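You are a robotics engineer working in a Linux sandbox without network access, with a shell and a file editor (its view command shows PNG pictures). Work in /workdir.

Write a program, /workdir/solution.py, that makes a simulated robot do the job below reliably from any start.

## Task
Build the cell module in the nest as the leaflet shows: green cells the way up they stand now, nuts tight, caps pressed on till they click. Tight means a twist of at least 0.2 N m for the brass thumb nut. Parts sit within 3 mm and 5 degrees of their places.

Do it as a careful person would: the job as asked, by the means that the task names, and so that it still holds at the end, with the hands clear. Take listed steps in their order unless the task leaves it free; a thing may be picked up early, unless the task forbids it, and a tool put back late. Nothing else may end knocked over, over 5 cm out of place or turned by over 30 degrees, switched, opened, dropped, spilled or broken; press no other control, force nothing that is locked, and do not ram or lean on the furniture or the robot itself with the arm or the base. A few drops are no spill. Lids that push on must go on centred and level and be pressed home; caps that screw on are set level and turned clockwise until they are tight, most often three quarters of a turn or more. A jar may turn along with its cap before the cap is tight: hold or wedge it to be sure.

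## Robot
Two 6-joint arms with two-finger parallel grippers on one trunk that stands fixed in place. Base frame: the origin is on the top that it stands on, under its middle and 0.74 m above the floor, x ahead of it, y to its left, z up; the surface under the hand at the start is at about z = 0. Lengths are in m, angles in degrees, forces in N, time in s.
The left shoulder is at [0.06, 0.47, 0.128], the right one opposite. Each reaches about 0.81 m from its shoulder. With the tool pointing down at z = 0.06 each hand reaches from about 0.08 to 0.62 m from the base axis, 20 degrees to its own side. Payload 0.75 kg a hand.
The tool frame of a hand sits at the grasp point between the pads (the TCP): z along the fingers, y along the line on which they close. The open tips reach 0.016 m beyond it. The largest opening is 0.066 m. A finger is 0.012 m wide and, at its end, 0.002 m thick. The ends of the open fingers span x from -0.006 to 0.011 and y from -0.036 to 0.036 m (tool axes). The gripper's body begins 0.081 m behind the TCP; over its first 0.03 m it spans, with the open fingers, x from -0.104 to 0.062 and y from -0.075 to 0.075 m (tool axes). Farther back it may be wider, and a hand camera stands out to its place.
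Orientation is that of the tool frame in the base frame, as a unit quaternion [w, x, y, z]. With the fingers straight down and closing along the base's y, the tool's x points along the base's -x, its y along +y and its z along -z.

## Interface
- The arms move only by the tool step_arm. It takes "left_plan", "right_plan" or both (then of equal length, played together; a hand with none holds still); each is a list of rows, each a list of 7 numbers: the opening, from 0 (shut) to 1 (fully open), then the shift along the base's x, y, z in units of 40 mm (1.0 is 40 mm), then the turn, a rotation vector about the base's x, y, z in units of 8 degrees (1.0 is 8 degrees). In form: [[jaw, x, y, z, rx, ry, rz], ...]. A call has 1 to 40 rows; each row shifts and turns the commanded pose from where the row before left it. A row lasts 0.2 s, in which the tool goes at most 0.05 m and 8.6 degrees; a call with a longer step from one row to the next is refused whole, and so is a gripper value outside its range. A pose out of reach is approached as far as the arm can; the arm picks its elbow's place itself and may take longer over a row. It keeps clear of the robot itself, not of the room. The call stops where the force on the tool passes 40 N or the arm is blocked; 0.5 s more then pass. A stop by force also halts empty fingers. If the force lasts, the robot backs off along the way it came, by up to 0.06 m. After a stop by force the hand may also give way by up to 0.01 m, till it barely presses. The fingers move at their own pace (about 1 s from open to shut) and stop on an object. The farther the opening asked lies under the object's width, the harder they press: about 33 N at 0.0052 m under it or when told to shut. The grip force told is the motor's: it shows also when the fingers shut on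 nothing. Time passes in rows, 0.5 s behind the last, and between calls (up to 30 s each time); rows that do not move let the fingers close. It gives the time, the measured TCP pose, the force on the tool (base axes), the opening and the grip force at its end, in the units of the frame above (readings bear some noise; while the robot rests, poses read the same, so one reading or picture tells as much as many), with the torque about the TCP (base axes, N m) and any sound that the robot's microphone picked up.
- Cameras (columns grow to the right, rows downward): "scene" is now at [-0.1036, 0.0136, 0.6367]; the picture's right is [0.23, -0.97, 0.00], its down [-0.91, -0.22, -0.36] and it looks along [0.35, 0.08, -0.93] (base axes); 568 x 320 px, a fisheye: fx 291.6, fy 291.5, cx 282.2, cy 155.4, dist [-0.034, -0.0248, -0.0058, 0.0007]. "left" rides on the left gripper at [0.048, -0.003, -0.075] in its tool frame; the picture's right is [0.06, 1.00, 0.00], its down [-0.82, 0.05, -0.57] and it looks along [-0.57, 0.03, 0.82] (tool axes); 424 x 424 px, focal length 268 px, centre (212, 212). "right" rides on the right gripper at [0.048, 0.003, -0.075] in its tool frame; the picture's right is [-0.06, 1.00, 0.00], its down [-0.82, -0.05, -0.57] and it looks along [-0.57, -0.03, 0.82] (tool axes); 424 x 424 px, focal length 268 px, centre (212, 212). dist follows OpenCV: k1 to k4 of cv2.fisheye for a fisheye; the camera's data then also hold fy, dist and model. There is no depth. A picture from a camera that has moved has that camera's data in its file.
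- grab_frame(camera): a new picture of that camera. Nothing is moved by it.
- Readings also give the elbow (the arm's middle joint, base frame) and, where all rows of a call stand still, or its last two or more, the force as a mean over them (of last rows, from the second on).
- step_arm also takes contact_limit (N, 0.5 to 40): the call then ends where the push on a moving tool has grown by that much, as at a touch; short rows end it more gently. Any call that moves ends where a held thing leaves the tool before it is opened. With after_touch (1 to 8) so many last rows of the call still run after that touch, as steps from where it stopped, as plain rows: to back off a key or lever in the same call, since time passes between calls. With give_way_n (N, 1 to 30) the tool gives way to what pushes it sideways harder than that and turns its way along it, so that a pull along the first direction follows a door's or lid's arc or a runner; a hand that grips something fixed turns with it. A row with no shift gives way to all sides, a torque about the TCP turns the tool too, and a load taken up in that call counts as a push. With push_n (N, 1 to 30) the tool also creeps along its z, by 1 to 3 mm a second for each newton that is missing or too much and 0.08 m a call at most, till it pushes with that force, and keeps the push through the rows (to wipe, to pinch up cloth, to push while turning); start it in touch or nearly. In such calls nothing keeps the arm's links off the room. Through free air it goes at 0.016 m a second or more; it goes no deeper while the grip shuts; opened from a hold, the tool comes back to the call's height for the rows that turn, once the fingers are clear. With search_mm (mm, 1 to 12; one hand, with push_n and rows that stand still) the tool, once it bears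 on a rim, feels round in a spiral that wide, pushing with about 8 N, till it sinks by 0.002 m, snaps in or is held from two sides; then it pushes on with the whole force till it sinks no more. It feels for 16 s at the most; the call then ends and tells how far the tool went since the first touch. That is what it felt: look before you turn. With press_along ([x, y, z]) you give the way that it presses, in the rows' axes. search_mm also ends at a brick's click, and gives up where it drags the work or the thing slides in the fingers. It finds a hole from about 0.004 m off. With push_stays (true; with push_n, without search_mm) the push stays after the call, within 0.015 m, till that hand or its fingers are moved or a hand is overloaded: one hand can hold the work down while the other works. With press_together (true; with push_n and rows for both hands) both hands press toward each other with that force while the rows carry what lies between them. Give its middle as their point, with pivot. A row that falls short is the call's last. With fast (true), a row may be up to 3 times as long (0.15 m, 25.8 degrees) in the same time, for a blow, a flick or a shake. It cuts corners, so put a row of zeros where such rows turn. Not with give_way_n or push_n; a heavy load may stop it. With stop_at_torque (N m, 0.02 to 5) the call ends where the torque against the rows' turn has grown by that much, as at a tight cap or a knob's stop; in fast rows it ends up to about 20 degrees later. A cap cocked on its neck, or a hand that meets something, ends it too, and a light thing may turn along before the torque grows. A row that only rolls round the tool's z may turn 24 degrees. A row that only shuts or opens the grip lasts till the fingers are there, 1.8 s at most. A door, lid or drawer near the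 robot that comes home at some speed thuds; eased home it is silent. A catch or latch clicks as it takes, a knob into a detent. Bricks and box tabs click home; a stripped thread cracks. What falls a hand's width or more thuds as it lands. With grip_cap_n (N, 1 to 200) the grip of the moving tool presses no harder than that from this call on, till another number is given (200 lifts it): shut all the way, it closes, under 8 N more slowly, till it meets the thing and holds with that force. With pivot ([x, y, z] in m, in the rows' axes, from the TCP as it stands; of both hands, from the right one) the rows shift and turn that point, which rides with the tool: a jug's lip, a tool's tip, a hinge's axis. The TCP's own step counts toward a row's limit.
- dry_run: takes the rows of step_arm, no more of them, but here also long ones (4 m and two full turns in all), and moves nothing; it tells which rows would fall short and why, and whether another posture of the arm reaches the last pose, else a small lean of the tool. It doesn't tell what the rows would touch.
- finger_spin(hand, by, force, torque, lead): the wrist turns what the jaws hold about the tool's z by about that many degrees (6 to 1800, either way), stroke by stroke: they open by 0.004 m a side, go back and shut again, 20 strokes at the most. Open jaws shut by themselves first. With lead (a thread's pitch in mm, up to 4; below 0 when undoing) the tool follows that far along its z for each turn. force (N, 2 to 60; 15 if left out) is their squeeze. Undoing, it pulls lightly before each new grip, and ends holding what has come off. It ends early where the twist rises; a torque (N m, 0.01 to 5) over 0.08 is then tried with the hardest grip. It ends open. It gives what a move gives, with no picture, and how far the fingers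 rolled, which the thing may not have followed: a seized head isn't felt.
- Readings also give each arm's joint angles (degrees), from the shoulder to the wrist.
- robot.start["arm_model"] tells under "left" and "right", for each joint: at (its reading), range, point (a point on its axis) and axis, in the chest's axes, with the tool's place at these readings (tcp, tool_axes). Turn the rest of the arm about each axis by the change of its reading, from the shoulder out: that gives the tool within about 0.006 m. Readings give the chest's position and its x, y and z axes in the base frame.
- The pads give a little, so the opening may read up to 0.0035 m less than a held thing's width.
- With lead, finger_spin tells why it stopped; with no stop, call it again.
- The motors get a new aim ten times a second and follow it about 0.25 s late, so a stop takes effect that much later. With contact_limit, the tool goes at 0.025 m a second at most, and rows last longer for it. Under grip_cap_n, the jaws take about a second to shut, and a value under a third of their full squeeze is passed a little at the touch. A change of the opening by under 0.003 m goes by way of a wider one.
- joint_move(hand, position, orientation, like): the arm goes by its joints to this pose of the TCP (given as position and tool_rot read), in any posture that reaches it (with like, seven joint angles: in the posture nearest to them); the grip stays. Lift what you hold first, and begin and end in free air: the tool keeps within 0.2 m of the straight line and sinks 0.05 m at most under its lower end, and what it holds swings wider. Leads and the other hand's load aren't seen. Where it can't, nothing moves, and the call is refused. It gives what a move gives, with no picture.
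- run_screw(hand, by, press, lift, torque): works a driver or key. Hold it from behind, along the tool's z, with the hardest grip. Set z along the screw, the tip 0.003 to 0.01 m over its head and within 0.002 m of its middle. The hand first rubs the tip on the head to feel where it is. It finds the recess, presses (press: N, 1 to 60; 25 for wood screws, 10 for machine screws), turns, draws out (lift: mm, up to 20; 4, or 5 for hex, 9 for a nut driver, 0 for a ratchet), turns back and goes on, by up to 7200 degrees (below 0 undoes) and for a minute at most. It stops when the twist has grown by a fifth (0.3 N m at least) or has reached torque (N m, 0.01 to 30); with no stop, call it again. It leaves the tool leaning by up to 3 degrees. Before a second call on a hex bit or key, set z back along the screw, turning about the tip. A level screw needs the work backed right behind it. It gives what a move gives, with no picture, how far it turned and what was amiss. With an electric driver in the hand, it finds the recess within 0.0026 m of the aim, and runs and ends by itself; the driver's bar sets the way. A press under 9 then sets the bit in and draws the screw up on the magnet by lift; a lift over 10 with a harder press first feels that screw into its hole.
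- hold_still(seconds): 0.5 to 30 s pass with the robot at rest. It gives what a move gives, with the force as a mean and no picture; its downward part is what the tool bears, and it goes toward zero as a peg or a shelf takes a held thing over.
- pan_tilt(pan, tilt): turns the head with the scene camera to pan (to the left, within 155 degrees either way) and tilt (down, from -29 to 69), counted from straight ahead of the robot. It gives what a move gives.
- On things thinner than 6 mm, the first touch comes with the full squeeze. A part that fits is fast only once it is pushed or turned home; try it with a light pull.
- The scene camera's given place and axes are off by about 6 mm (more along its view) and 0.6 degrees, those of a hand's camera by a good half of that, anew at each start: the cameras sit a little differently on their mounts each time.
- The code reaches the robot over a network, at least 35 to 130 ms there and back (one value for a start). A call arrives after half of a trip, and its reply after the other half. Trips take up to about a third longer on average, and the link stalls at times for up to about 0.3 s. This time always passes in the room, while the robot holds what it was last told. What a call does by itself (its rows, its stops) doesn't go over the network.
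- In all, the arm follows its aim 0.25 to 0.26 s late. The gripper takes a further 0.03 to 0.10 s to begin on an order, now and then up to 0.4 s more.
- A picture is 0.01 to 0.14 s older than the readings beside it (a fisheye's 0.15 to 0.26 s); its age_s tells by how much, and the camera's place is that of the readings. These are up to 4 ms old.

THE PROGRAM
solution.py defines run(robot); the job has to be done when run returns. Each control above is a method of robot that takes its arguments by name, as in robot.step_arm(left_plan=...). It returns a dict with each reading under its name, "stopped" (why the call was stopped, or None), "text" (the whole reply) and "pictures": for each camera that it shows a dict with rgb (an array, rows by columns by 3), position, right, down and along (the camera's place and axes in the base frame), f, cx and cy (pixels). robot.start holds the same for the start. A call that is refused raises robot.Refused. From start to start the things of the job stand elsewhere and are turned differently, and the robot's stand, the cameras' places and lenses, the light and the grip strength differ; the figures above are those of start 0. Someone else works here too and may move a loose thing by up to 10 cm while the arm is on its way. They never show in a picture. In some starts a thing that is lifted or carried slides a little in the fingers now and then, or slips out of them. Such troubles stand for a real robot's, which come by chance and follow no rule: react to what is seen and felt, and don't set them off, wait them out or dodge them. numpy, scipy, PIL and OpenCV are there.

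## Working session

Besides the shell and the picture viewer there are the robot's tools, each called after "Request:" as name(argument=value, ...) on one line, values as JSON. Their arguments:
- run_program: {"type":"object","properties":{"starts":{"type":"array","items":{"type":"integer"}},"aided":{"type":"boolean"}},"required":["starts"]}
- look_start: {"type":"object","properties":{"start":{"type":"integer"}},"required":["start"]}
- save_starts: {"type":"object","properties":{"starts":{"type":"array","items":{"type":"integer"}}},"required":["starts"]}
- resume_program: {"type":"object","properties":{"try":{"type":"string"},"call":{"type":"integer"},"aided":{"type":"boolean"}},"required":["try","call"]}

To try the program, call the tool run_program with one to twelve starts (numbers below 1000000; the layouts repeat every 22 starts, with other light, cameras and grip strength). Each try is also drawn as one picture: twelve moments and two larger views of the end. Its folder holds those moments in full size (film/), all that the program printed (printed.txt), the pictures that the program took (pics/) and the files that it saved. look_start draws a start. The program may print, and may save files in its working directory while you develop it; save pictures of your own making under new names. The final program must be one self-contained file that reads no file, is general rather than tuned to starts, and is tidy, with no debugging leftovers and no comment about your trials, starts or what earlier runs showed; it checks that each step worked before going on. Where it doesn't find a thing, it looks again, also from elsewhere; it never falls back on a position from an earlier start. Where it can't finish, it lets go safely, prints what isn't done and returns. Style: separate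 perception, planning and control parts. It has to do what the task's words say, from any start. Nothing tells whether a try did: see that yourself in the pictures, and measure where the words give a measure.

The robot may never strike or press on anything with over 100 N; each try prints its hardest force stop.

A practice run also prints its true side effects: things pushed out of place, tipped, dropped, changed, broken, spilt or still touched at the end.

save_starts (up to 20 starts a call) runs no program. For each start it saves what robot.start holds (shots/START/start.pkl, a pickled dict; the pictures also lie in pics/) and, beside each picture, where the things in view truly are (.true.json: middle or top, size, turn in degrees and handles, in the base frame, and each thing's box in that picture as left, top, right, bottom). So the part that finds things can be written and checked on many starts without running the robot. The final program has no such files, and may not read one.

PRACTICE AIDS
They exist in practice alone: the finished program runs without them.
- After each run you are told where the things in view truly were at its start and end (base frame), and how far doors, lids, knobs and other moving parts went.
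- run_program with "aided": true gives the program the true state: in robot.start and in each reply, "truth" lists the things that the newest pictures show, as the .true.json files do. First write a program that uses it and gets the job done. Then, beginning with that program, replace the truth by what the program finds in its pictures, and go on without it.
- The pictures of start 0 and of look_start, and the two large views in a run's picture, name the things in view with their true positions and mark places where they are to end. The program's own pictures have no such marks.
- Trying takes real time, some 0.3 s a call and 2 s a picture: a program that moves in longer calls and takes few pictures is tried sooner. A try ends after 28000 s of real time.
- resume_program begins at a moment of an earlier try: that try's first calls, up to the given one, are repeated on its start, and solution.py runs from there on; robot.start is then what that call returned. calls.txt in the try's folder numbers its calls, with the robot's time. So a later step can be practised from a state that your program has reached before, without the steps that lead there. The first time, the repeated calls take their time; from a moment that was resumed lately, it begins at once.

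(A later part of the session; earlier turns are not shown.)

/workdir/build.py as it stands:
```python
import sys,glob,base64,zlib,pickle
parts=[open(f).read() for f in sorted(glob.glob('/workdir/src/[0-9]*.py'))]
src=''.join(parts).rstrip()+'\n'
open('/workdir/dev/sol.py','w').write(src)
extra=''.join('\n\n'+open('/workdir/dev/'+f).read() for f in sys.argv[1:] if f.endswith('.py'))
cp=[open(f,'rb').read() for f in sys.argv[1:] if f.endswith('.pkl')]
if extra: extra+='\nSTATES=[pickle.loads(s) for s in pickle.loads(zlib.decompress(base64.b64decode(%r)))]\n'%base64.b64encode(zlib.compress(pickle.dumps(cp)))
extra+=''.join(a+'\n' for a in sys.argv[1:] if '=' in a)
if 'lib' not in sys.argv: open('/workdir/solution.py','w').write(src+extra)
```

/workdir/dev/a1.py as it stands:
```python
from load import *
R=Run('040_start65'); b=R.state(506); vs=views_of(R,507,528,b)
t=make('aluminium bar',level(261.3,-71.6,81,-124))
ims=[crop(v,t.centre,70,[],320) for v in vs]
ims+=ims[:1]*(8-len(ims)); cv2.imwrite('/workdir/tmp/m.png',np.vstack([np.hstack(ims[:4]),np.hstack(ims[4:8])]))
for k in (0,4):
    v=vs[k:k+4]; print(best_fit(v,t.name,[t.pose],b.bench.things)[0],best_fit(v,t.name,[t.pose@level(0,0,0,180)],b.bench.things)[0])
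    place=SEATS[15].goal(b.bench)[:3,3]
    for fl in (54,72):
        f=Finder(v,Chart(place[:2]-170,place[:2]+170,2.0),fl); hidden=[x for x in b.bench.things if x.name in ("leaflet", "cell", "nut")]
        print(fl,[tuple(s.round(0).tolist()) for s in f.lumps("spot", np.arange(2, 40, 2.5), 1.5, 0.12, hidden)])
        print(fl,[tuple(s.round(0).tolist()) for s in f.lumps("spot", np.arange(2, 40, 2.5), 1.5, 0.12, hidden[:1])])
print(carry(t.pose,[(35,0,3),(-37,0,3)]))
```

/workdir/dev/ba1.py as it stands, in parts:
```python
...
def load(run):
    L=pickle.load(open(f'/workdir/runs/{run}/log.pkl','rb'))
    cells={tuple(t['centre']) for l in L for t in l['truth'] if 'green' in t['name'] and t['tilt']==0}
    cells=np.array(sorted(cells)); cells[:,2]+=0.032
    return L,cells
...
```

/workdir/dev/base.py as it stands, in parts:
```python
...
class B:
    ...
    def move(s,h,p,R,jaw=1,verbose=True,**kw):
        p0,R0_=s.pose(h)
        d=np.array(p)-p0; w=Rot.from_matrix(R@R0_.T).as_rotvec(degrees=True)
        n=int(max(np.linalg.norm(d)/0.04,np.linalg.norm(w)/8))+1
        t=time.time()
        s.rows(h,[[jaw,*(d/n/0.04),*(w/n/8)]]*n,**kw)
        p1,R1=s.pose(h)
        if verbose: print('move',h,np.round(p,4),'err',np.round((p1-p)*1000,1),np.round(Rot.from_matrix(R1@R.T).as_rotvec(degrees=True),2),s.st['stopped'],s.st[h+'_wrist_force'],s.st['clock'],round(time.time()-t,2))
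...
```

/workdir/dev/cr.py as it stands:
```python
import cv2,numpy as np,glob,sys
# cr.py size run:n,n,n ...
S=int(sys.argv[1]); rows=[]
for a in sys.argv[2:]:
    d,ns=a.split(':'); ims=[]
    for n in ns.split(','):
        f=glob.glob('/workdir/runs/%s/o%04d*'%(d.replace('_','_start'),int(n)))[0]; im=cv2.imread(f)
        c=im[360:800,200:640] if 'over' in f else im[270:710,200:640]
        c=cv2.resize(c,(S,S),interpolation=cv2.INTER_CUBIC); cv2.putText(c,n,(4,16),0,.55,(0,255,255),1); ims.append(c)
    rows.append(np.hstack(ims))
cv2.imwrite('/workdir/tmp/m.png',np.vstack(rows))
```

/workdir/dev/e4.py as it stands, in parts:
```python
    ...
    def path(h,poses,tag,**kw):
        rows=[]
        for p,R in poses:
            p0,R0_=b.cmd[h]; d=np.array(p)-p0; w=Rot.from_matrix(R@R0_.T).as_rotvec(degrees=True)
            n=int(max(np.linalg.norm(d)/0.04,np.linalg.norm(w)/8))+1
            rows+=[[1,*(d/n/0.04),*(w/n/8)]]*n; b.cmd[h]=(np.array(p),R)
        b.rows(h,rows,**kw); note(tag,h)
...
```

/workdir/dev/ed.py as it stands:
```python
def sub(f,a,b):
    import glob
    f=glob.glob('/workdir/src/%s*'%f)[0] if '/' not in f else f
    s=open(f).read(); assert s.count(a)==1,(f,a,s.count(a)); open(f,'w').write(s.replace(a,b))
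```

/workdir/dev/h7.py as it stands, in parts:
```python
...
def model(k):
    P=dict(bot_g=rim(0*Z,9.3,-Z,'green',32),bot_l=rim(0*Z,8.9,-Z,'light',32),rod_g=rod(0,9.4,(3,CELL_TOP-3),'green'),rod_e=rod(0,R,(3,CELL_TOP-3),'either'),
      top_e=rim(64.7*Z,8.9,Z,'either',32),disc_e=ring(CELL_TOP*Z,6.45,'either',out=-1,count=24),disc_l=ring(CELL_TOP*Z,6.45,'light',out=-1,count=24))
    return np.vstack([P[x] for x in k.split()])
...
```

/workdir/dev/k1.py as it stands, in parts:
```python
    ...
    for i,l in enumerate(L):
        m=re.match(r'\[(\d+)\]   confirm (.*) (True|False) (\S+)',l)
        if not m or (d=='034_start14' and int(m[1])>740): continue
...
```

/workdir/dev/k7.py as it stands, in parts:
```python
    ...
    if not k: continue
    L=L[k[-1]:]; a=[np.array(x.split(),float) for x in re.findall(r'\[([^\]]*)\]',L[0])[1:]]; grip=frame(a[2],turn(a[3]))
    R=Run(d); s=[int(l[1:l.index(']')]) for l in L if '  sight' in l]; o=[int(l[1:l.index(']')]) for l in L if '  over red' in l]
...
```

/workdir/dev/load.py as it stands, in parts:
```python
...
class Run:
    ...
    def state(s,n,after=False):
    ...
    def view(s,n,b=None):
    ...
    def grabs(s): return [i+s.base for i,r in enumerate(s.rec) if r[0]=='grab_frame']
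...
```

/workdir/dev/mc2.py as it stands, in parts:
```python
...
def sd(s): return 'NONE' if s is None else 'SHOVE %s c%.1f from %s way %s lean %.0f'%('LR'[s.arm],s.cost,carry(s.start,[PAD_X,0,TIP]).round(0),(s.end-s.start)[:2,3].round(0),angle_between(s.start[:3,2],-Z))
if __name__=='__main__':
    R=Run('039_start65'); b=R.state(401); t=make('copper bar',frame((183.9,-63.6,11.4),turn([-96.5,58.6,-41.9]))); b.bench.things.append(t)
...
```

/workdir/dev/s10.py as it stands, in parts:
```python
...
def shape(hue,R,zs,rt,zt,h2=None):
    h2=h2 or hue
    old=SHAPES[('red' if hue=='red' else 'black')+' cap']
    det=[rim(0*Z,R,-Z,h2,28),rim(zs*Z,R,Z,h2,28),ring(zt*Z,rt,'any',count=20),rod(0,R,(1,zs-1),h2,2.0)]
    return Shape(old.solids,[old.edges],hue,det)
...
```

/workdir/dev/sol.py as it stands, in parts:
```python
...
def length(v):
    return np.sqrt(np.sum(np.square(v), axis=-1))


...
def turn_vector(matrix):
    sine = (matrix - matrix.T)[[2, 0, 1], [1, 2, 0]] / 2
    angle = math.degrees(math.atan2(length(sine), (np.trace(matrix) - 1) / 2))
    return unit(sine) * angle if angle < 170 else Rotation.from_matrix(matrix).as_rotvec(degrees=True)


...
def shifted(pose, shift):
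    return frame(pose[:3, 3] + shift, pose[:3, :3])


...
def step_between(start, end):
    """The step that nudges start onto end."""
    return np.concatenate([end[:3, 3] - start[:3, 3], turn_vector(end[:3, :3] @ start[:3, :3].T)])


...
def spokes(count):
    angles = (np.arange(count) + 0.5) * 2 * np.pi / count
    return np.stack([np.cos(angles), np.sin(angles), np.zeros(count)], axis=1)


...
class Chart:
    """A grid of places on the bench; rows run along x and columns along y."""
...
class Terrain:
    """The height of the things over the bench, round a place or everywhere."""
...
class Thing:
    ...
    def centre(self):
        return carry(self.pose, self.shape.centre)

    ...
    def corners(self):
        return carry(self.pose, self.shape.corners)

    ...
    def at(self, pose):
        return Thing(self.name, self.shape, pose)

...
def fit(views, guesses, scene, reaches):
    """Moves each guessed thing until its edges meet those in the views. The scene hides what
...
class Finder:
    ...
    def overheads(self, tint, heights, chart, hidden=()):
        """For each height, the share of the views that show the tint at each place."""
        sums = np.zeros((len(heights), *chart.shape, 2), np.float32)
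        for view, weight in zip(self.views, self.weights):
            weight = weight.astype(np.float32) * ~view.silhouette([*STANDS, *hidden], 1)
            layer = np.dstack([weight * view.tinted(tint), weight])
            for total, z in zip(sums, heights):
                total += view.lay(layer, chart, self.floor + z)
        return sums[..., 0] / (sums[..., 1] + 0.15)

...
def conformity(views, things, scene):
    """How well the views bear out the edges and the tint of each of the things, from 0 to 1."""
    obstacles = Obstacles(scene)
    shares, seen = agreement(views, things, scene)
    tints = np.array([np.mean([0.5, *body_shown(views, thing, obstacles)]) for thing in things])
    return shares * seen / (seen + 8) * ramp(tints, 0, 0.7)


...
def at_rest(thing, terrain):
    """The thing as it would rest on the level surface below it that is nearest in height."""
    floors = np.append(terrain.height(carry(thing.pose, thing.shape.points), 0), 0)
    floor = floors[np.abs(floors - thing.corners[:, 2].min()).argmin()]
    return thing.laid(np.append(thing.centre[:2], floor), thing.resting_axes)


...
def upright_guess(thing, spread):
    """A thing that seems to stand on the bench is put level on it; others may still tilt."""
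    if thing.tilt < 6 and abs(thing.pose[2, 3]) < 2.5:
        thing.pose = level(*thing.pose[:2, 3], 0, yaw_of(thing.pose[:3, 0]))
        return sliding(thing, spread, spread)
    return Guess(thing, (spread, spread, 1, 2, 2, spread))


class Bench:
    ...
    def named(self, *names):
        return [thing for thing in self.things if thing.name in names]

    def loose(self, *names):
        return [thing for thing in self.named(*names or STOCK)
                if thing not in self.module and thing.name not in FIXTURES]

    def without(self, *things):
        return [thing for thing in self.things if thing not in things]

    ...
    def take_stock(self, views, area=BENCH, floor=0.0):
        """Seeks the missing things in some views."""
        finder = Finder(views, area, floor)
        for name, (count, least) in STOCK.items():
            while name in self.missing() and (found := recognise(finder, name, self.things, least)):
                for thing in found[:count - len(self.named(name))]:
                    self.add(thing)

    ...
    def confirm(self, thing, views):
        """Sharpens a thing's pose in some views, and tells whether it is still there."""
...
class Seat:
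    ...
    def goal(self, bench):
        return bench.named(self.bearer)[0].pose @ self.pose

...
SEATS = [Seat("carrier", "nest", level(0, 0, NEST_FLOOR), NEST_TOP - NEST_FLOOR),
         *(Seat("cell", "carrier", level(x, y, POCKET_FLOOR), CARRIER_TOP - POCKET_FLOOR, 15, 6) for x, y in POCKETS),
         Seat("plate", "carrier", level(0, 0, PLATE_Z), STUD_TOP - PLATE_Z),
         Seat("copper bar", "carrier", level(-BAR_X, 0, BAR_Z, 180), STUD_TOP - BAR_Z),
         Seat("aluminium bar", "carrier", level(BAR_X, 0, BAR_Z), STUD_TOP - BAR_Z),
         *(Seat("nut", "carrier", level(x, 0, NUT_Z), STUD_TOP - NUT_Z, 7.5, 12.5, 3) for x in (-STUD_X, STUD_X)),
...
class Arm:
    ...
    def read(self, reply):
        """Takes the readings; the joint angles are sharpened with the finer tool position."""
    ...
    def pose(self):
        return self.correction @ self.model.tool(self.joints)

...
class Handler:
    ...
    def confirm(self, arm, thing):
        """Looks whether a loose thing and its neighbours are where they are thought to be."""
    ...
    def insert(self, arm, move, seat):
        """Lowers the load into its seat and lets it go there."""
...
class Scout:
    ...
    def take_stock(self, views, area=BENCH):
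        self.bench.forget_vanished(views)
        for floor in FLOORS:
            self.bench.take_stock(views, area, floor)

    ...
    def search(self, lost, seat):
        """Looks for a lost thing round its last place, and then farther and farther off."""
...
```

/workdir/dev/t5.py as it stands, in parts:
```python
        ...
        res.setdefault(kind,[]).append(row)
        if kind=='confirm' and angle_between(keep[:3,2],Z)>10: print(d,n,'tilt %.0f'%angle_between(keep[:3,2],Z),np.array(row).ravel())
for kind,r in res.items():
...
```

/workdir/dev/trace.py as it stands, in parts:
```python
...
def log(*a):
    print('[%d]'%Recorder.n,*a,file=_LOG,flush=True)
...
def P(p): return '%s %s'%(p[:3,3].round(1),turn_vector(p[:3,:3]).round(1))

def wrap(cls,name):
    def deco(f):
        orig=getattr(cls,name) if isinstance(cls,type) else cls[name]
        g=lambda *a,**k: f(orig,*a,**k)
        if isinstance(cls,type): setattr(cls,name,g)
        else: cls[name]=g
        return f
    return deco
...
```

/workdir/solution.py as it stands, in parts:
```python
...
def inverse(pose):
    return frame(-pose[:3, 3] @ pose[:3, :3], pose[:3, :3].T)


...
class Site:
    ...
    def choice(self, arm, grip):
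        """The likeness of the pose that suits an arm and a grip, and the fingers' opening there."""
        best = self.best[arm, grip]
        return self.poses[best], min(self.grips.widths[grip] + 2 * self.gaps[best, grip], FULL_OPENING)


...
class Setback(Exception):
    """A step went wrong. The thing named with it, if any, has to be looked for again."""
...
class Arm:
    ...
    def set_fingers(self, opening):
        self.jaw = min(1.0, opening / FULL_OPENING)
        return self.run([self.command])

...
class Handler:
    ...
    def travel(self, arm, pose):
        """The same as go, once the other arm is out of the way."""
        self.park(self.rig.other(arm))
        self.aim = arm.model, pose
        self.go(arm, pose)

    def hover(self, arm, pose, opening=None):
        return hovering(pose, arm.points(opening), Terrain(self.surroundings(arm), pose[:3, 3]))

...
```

View /workdir/tmp/m.png

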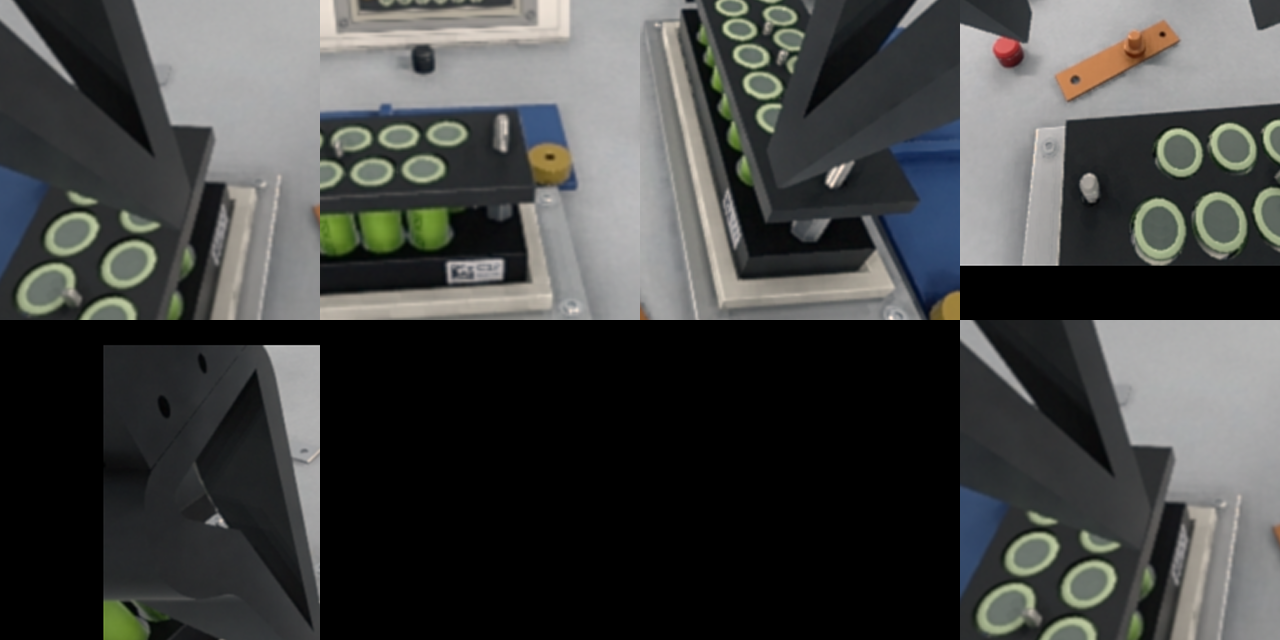

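```bash
cd /workdir/dev && sed -i "s/R=Run('040_start65');/R=Run('040_start65'); R.base=374;/; s/0.12, hidden)\]/0.12, hidden)[:12]]/; s/0.12, hidden\[:1\])\]/0.12, hidden[:1])[:12]]/" a1.py; python a1.py
```

```text
0.8344113644015406 0.6028937761719921
54 [(272.0, 11.0, 14.0), (270.0, 17.0, 37.0), (242.0, -101.0, 34.0), (284.0, 19.0, 4.0), (278.0, 17.0, 17.0), (244.0, -93.0, 4.0), (256.0, -115.0, 2.0), (232.0, -99.0, 20.0), (240.0, -117.0, 12.0), (242.0, -109.0, 22.0), (240.0, -125.0, 2.0), (224.0, -99.0, 7.0)]
54 [(282.0, -41.0, 32.0), (242.0, -101.0, 34.0), (270.0, 15.0, 30.0), (152.0, -149.0, 20.0), (172.0, -147.0, 40.0), (138.0, -151.0, 4.0), (160.0, -149.0, 27.0), (146.0, -151.0, 12.0), (258.0, -25.0, 27.0), (346.0, -119.0, 20.0), (316.0, -129.0, 32.0), (322.0, -127.0, 17.0)]
72 [(272.0, 13.0, 4.0), (270.0, 19.0, 27.0), (242.0, -101.0, 17.0), (278.0, 17.0, 2.0), (260.0, 13.0, 32.0), (246.0, -79.0, 40.0), (244.0, -85.0, 32.0), (242.0, -109.0, 40.0), (254.0, -103.0, 37.0), (244.0, -93.0, 22.0), (236.0, -93.0, 34.0), (234.0, -99.0, 4.0)]
72 [(282.0, -41.0, 14.0), (242.0, -101.0, 17.0), (270.0, 15.0, 12.0), (182.0, -145.0, 32.0), (170.0, -147.0, 20.0), (156.0, -149.0, 4.0), (162.0, -147.0, 12.0), (270.0, -37.0, 34.0), (190.0, -145.0, 40.0), (258.0, -25.0, 10.0), (346.0, -119.0, 2.0), (308.0, -133.0, 34.0)]
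0.49561551026670486 0.4728497582712454
54 [(242.0, -101.0, 32.0), (266.0, -83.0, 40.0), (430.0, -51.0, 14.0), (442.0, -49.0, 2.0), (408.0, -55.0, 34.0), (420.0, -53.0, 24.0), (272.0, -107.0, 2.0), (268.0, -91.0, 27.0), (270.0, -99.0, 14.0), (402.0, -57.0, 40.0), (414.0, -51.0, 30.0), (436.0, -47.0, 7.0)]
54 [(282.0, -41.0, 32.0), (120.0, -163.0, 10.0), (126.0, -165.0, 22.0), (132.0, -167.0, 34.0), (116.0, -141.0, 40.0), (114.0, -161.0, 2.0), (242.0, -101.0, 32.0), (110.0, -147.0, 14.0), (276.0, -43.0, 40.0), (112.0, -127.0, 2.0), (118.0, -113.0, 22.0), (124.0, -101.0, 40.0)]
72 [(262.0, -71.0, 40.0), (242.0, -101.0, 14.0), (266.0, -81.0, 22.0), (396.0, -57.0, 30.0), (408.0, -55.0, 17.0), (420.0, -53.0, 4.0), (264.0, -87.0, 17.0), (268.0, -93.0, 4.0), (426.0, -51.0, 2.0), (236.0, -99.0, 32.0), (386.0, -59.0, 40.0), (414.0, -51.0, 12.0)]
72 [(282.0, -41.0, 14.0), (126.0, -165.0, 4.0), (132.0, -167.0, 17.0), (138.0, -169.0, 30.0), (120.0, -139.0, 34.0), (114.0, -143.0, 12.0), (144.0, -171.0, 40.0), (276.0, -43.0, 27.0), (242.0, -101.0, 14.0), (324.0, -143.0, 40.0), (270.0, -45.0, 34.0), (128.0, -93.0, 32.0)]
[[ 241.73 -100.62   84.  ]
 [ 281.99  -40.93   84.  ]]
```

View /workdir/tmp/m.png

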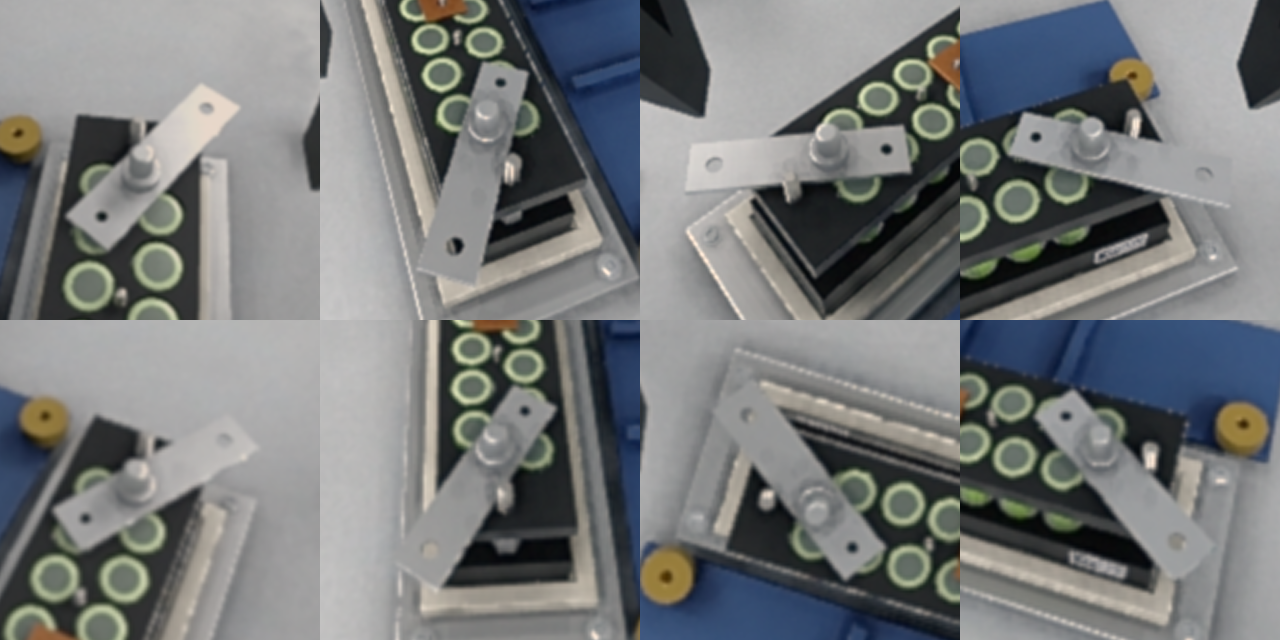

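```bash
cd /workdir && head -c 1200 dev/x_job.py; echo; python - <<'E'
import glob,re
n=0
for f in sorted(glob.glob('/workdir/runs/0[2-4]*/log.txt')):
    L=open(f).read().split('\n'); n+=1
    for i,l in enumerate(L):
        if 'slipped out' in l:
            fg=[x for x in L[i+1:i+3] if 'FORGET' in x]; prev=[x for x in L[max(0,i-3):i] if 'sight' in x or 'bring' in x]
            nx=[x for x in L[i+1:i+14] if 'found' in x or ' over ' in x][:2]
            print(f.split('/')[3].replace('start',''),l.split()[0],re.search('the (.*) slipped',l)[1],'SEAT' if prev else 'way',fg and re.findall(r'\[[^\]]*\]',fg[0])[1],'=>',' | '.join(re.sub(r'\s+',' ',(x.split(']',1)[1].split(']')[0]+']'+x.split(']')[-1][:9]) if 'found' in x else 'over'+re.search(r' \d\.\d\d',x)[0]) for x in nx))
print(n)
E
```

```text
UPTO=13
def run(robot):
    b=begin(robot)
    while len(b.bench.module)<UPTO:
        checkpoint(b,len(b.bench.module))
        try:
            if not b.fill(len(b.bench.module)): break
        except Exception: log(traceback.format_exc()); break
    checkpoint(b,len(b.bench.module))

022_35 [353] cell way [205.3 175.6  43.5] =>  found cell 0.76 [139.3 150.5 9.3] tilt 90
022_36 [342] cell way [498.4 205.5  52.4] =>  found cell 0.57 [496.2 204.2 -1.1] tilt 0
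022_36 [633] nut way [441.6 210.7  41.4] =>  found nut 0.65 [422.9 188.2 -1.9] tilt 11 |  found nut 0.65 [422.5 186.7 -3.2] tilt 6
025_10 [532] cell way [504.9 208.9  42.6] =>  found cell 0.64 [504.6 207.3 -0.4] tilt 1
025_15 [167] cell way [206.1 -56.9  42.7] =>  found cell 0.79 [206.1 -56.8 0.1] tilt 0
025_15 [366] plate way [ 282.5 -114.2  135.5] => over 0.08 |  found red cap 0.60 [ 422.2 -153. 1.2] tilt 11
025_18 [94] carrier way [ 241.9 -166.4   76.8] =>  found carrier 0.89 [ 239.9 -171.1 -0. ] tilt 0
025_18 [422] cell way [253.8 518.7  19.7] =>  found cell 0.72 [188.5 504.6 11.3] tilt 93
028_40 [349] cell way [263.1 522.2  54.1] =>  found cell 0.72 [266.2 525.1 8.9] tilt 90
028_40 [631] cell way [ 68.3 -83.5  50.8] =>  found cell 0.87 [ 65.4 -81.8 8.9] tilt 90
028_58 [250] cell way [199.  134.9  42.2] =>  found cell 0.83 [198.2 132.2 -0. ] tilt 0
029_49 [136] cell way [177.4  41.5  96.1] =>  found cell 0.75 [122. 131.8 8.9] tilt 90
032_23 [212] cell way [545.3 213.8  40.7] =>  found cell 0.91 [540.6 212.2 0. ] tilt 0
032_23 [368] plate way [ 334.9 -382.7   44.1] =>  found plate 0.81 [ 333.7 -382.8 -0. ] tilt 0 | over 0.79
032_33 [94] carrier way [ 245.3 -305.8   76.7] =>  found carrier 0.82 [ 264.8 -308.6 -0. ] tilt 0 | over 0.70
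032_33 [243] cell way [101.8 290.3  43.8] =>  found cell 0.85 [100. 288.5 8.9] tilt 90
032_33 [359] cell way [133.5 273.5 140.3] =>  found cell 0.90 [127.7 384.6 8.9] tilt 90
033_63 [348] cell way [ 53.9 212.1  43.2] =>  found cell 0.35 [ 50.9 207.5 8.9] tilt 90 |  found cell 0.40 [104.4 315.9 -0. ] tilt 0
033_63 [369] cell way [106.8 309.7  49.4] =>  found cell 0.40 [104.4 315.9 -0. ] tilt 0
033_63 [512] cell way [256.3 344.2  44.2] =>  found cell 0.36 [258.2 343.9 -0. ] tilt 0
034_14 [115] cell way [ 93.4 296.   43.7] =>  found cell 0.85 [ 94.1 294.7 -0. ] tilt 0
034_85 [326] cell way [310.7 181.2  59.2] =>  found cell 0.78 [312.2 183. -0. ] tilt 0 |  found cell 0.87 [ 3.3 105.1 8.9] tilt 90
034_85 [347] cell way [  2.7 105.   43. ] =>  found cell 0.87 [ 3.3 105.1 8.9] tilt 90
035_14 [269] cell way [457.2 214.3  42.7] =>  found cell 0.87 [465. 205.7 8.9] tilt 90
035_14 [350] cell way [422.4 166.2 133.2] =>  found cell 0.81 [426.9 212.2 8.9] tilt 90
035_14 [587] nut way [444.3 150.3  50.8] =>  found nut 0.59 [444.5 165.7 12.6] tilt 90
036_45 [394] aluminium bar way [ 341.3 -157.6   48.3] =>  found aluminium bar 0.53 [ 355.3 -148.5 11.4] tilt 109
036_46 [240] cell way [214.1 306.5  44.5] =>  found cell 0.84 [183.9 242. 8.9] tilt 90
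037_50 [133] cell way [216.8 185.2  42.6] =>  found cell 0.90 [218.2 184.5 -0. ] tilt 0 |  found cell 0.85 [235. 375.3 0. ] tilt 0
037_50 [154] cell way [235.  376.5  43.8] =>  found cell 0.85 [235. 375.3 0. ] tilt 0
037_53 [293] cell way [278.7 134.9  43.6] =>  found cell 0.80 [279.5 135.8 -0. ] tilt 0
037_53 [360] cell way [267.1 -43.8  97.8] => over 0.08 |  found cell 0.63 [397. -20.3 11.7] tilt 79
037_60 [228] cell way [452.4 302.1  41.5] =>  found cell 0.90 [452. 299.6 -0. ] tilt 0
037_60 [547] nut way [ 442.7 -109.8  100.9] =>  found nut 0.79 [ 522.5 -259.6 14.2] tilt 180
039_64 [346] plate way [ 403.7 -133.4  110.4] =>  found plate 0.72 [ 404.6 -140. -0. ] tilt 0 | over 0.73
039_65 [374] copper bar way [237.1 -22.3 112.9] =>  found copper bar 0.69 [183.9 -63.6 11.4] tilt 109
039_75 [153] cell way [174.2 349.5  43.8] =>  found cell 0.92 [171.8 347.6 -0. ] tilt 0
039_75 [349] cell way [490.8  51.5  41.9] =>  found cell 0.84 [490.4 52.3 -0. ] tilt 0
039_75 [493] nut way [ 431.5 -105.2   76.9] =>  found nut 0.45 [375.5 -14. 12.6] tilt 90 |  found nut 0.40 [382.1 -22.5 18.6] tilt 90
039_78 [547] nut way [ 465.4 -167.5   39.3] =>  found nut 0.78 [ 462.7 -165.1 -0. ] tilt 0
040_65 [506] aluminium bar SEAT [268.3 -47.5  81.8] => over 0.17 | over 0.16
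92
```

```bash
cd /workdir/dev && python cr.py 520 040_65:492,500,502
```

```text
(no output)
```

View /workdir/tmp/m.png

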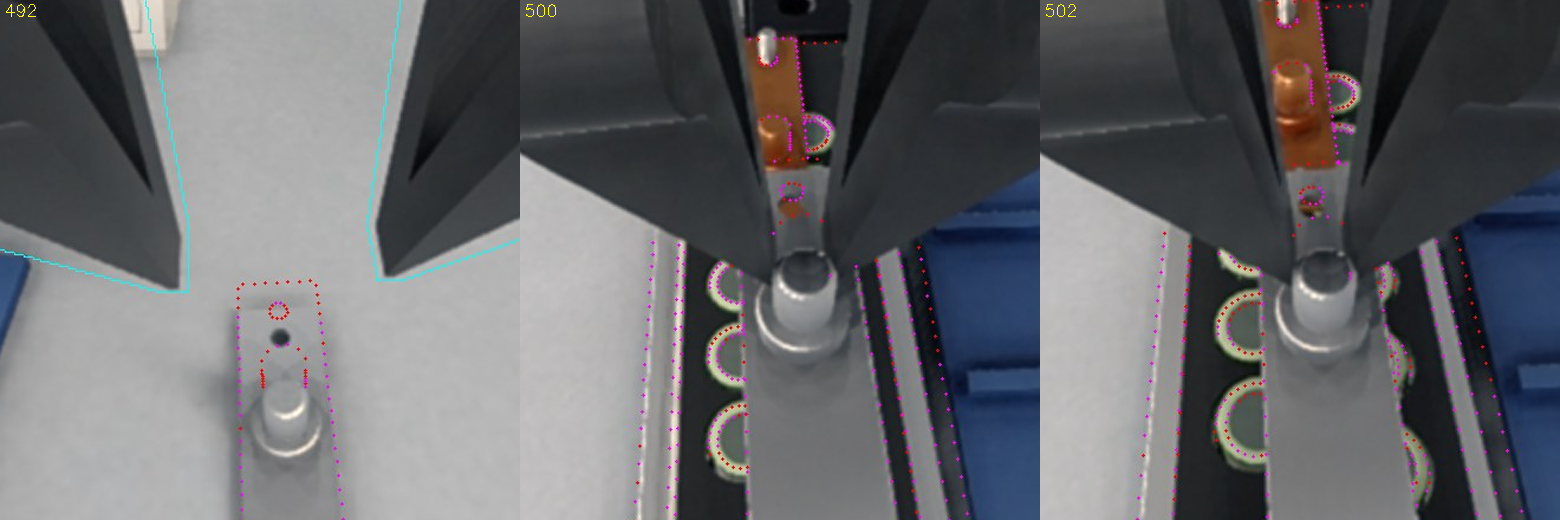

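```bash
cd /workdir && python - <<'E'
import sys; sys.path.insert(0,'/workdir/dev')
from ed import sub
sub('35','''        """For each height, the share of the views that show the tint at each place."""
        sums = np.zeros((len(heights), *chart.shape, 2), np.float32)
''','''        """For each height, the share of the views that show the tint at each place. The hidden
        things are left out, unless they lie below the floor."""
        sums = np.zeros((len(heights), *chart.shape, 2), np.float32)
        hidden = [thing for thing in hidden if thing.shape.tint == tint or thing.centre[2] > self.floor]
''')
E
python build.py lib; cd dev; cat > a2.py <<'E'
from load import *
import re
def newconfirm(self, thing, views):
    others = self.without(thing)
    poses = (thing.pose, at_rest(thing, Terrain(others, thing.centre)).pose)
    trials = [thing.at(shifted(pose, offset)) for pose in poses for offset in (0 * X, *5 * spokes(4), *11 * spokes(8))]
    fit(views, [upright_guess(trial, 4) for trial in trials], others, (12, 8, 5, 3, 2, 2))
    scores = conformity(views, trials, others)
    best = trials[0] if scores[0] > scores.max() - 0.08 else trials[scores.argmax()]
    thing.pose = shifted(best.pose, Z * max(0, -best.corners[:, 2].min()))
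    return scores
if __name__=='__main__':
  N=0;T=0
  for d in sorted(glob.glob('/workdir/runs/040*')+glob.glob('/workdir/runs/03[679]*'))[::-1][int(sys.argv[1])::2]:
    if not os.path.isdir(d): continue
    R=Run(os.path.basename(d))
    if '040' in d: R.base=374
    plan=None
    for l in open(d+'/log.txt'):
        if ' PLAN ' in l and 'NONE' not in l: plan=l
        if 'confirm' in l and plan:
            n=int(l[1:l.index(']')]); name=re.search('confirm (.*) (True|False)',l)[1]; b=R.state(n); v=R.view(n,b)
            p=np.array(re.findall(r'\[([^\]]*)\]',plan.split('lean')[0])[-2].split(),float); plan=None
            c=[t for t in b.bench.loose(name) if length(t.pose[:3,3]-p)<4]
            if not c: continue
            t=c[0]; p0=t.pose; ok=b.bench.confirm(t,[v]); p1=t.pose; s1=conformity([v],[t],b.bench.without(t))[0]; t.pose=p0; t0=time.time(); s=newconfirm(b.bench,t,[v]); T+=time.time()-t0; N+=1
            if length(t.centre-t.at(p1).centre)>0.5 or ok!=(s.max()>.36) or s1<.5: print(d[-11:],n,name,ok,'%.2f -> %.2f'%(s1,s.max()),s.argmax(),step_between(p1,t.pose).round(1),'tilt %.0f'%t.tilt,flush=True)
  print(N,T/N)
E
(OMP_NUM_THREADS=1 timeout 560 python a2.py 0 > ../tmp/mc0.txt 2>&1 &  OMP_NUM_THREADS=1 timeout 560 python a2.py 1 > ../tmp/mc1.txt 2>&1; wait); cat ../tmp/mc0.txt ../tmp/mc1.txt
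```

```text
040_start65 492 aluminium bar True 0.47 -> 0.79 22 [-8.1 -0.7  0.  -0.  -0.   0. ] tilt 0
039_start78 374 copper bar True 0.49 -> 0.63 6 [ 7.4  0.6 -0.7  0.6 -1.1 -0.2] tilt 16
037_start60 394 copper bar True 0.33 -> 0.69 4 [-0.  0. -0. -0. -0. -0.] tilt 12
037_start55 368 copper bar True 0.43 -> 0.80 0 [ 0. -0.  0.  0. -0.  0.] tilt 13
269 0.22148045199511218
039_start79 495 copper bar True 0.50 -> 0.81 4 [0. 0. 0. 0. 0. 0.] tilt 15
039_start77 362 copper bar True 0.44 -> 0.73 0 [-0.  0. -0. -0.  0.  0.] tilt 13
039_start75 606 nut True 0.47 -> 0.50 13 [ 0. -0.  0.  0.  0. -0.] tilt 89
037_start73 406 copper bar True 0.48 -> 0.50 0 [-0.  0. -0.  0. -0.  0.] tilt 51
037_start66 87 carrier True 0.47 -> 0.47 0 [0. 0. 0. 0. 0. 0.] tilt 0
037_start50 652 black cap True 0.49 -> 0.57 15 [ 0.  0.  0. -0. -0.  0.] tilt 89
289 0.22576365916374233
```

```bash
cd /workdir && python - <<'E'
import sys; sys.path.insert(0,'/workdir/dev')
from ed import sub
sub('40','''        trials = [thing.at(shifted(thing.pose, offset)) for offset in (0 * X, *5 * spokes(4))]
        trials.append(at_rest(thing, Terrain(others, thing.centre)))
''','''        trials = [thing.at(shifted(start.pose, offset)) for start in (thing, at_rest(thing, Terrain(others, thing.centre)))
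                  for offset in (0 * X, *5 * spokes(4), *11 * spokes(8))]
''')
E
python build.py lib; cd dev; cat > a3.py <<'E'
from load import *
R=Run('040_start65'); R.base=374
ns=[int(l[1:l.index(']')]) for l in open(R.dir+'/log.txt') if 'over alu' in l][int(sys.argv[1])::2][:7]
for n in ns:
    b=R.state(506); vs=[R.view(k,b) for k in [g for g in R.grabs() if g<=n][-4:]]; place=SEATS[15].goal(b.bench)[:3,3]; t0=time.time()
    b.scout.take_stock(vs,Chart(place[:2]-170,place[:2]+170,2.0))
    print(n,[(t.pose[:3,3].round(1),turn_vector(t.pose[:3,:3]).round()) for t in b.bench.named('aluminium bar')],'%.1f'%(time.time()-t0),flush=True)
E
(OMP_NUM_THREADS=1 timeout 560 python a3.py 0 > ../tmp/mc0.txt 2>&1 &  OMP_NUM_THREADS=1 timeout 560 python a3.py 1 > ../tmp/mc1.txt 2>&1; wait); cat ../tmp/mc0.txt ../tmp/mc1.txt
```

```text
518 [(array([261.2, -71.7,  81. ]), array([   0.,    0., -124.]))] 23.3
595 [(array([261.4, -71.9,  81. ]), array([   0.,    0., -124.]))] 24.6
672 [(array([261.2, -71.6,  81. ]), array([   0.,    0., -124.]))] 22.4
746 [] 25.4
824 [(array([261.3, -71.6,  81. ]), array([   0.,   -0., -124.]))] 20.0
901 [(array([261.4, -71.6,  81. ]), array([   0.,   -0., -124.]))] 26.8
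975 [(array([261.4, -71.9,  81. ]), array([  -0.,   -0., -124.]))] 21.7
528 [(array([261.5, -71.9,  81. ]), array([   0.,    0., -124.]))] 21.2
606 [(array([260.9, -72. ,  81. ]), array([   0.,   -0., -124.]))] 24.2
683 [(array([261.4, -72. ,  81. ]), array([   0.,   -0., -124.]))] 26.7
757 [(array([261.5, -71.8,  81. ]), array([   0.,   -0., -124.]))] 26.6
835 [(array([261.4, -71.7,  81. ]), array([  -0.,   -0., -124.]))] 20.2
912 [(array([261.3, -71.8,  81. ]), array([   0.,    0., -124.]))] 16.7
985 [(array([261.3, -71.9,  81. ]), array([   0.,    0., -124.]))] 19.4
```

```bash
cd /workdir && cat > dev/x_drop.py <<'E'
_W0=time.time(); DROPS={}
@wrap(Builder,'step')
def _(orig,s,seat):
    if time.time()-_W0>WALL: raise KeyboardInterrupt
    return orig(s,seat)
@wrap(Handler,'shove')
def _(orig,s,sh):
    log('SHOVE',sh.thing.name,P(sh.thing.pose),'from',P(sh.start),'by',(sh.end-sh.start)[:2,3],'cost %.1f'%sh.cost); return orig(s,sh)
@wrap(Handler,'insert')
def _(orig,s,arm,move,seat):
    if 'rng' not in DROPS:
        r=DROPS['rng']=np.random.default_rng(int(abs(arm.model.errors).sum()*1e5))
        DROPS['at']=[int(r.integers(3,9)),int(r.integers(9,13)),int(r.integers(14,16)),int(r.integers(16,18)),int(r.choice([13,15,18,19]))][:NDROPS]
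    k=SEATS.index(seat); r=DROPS['rng']
    if k in DROPS['at']:
        DROPS['at'].remove(k); t=arm.load.thing
        pose=shifted(move.end,np.array([r.uniform(-65,65),r.uniform(-60,60),seat.mouth]))@inverse(arm.load.in_hand)
        s.travel(arm,s.hover(arm,pose)); arm.load=None; arm.set_fingers(arm.opening+12); log('DROPPED',k)
        raise Setback('the %s was dropped on purpose'%t.name,t)
    return orig(s,arm,move,seat)
WALL=2500; NDROPS=5
E
python build.py trace.py x_drop.py MAXCALLS=1250 && python -c "import ast;ast.parse(open('solution.py').read())" && cp -r src bak/src_15 && df -h . | tail -1
```

```text
/dev/vda        252G  4.2G   77G   6% /
```

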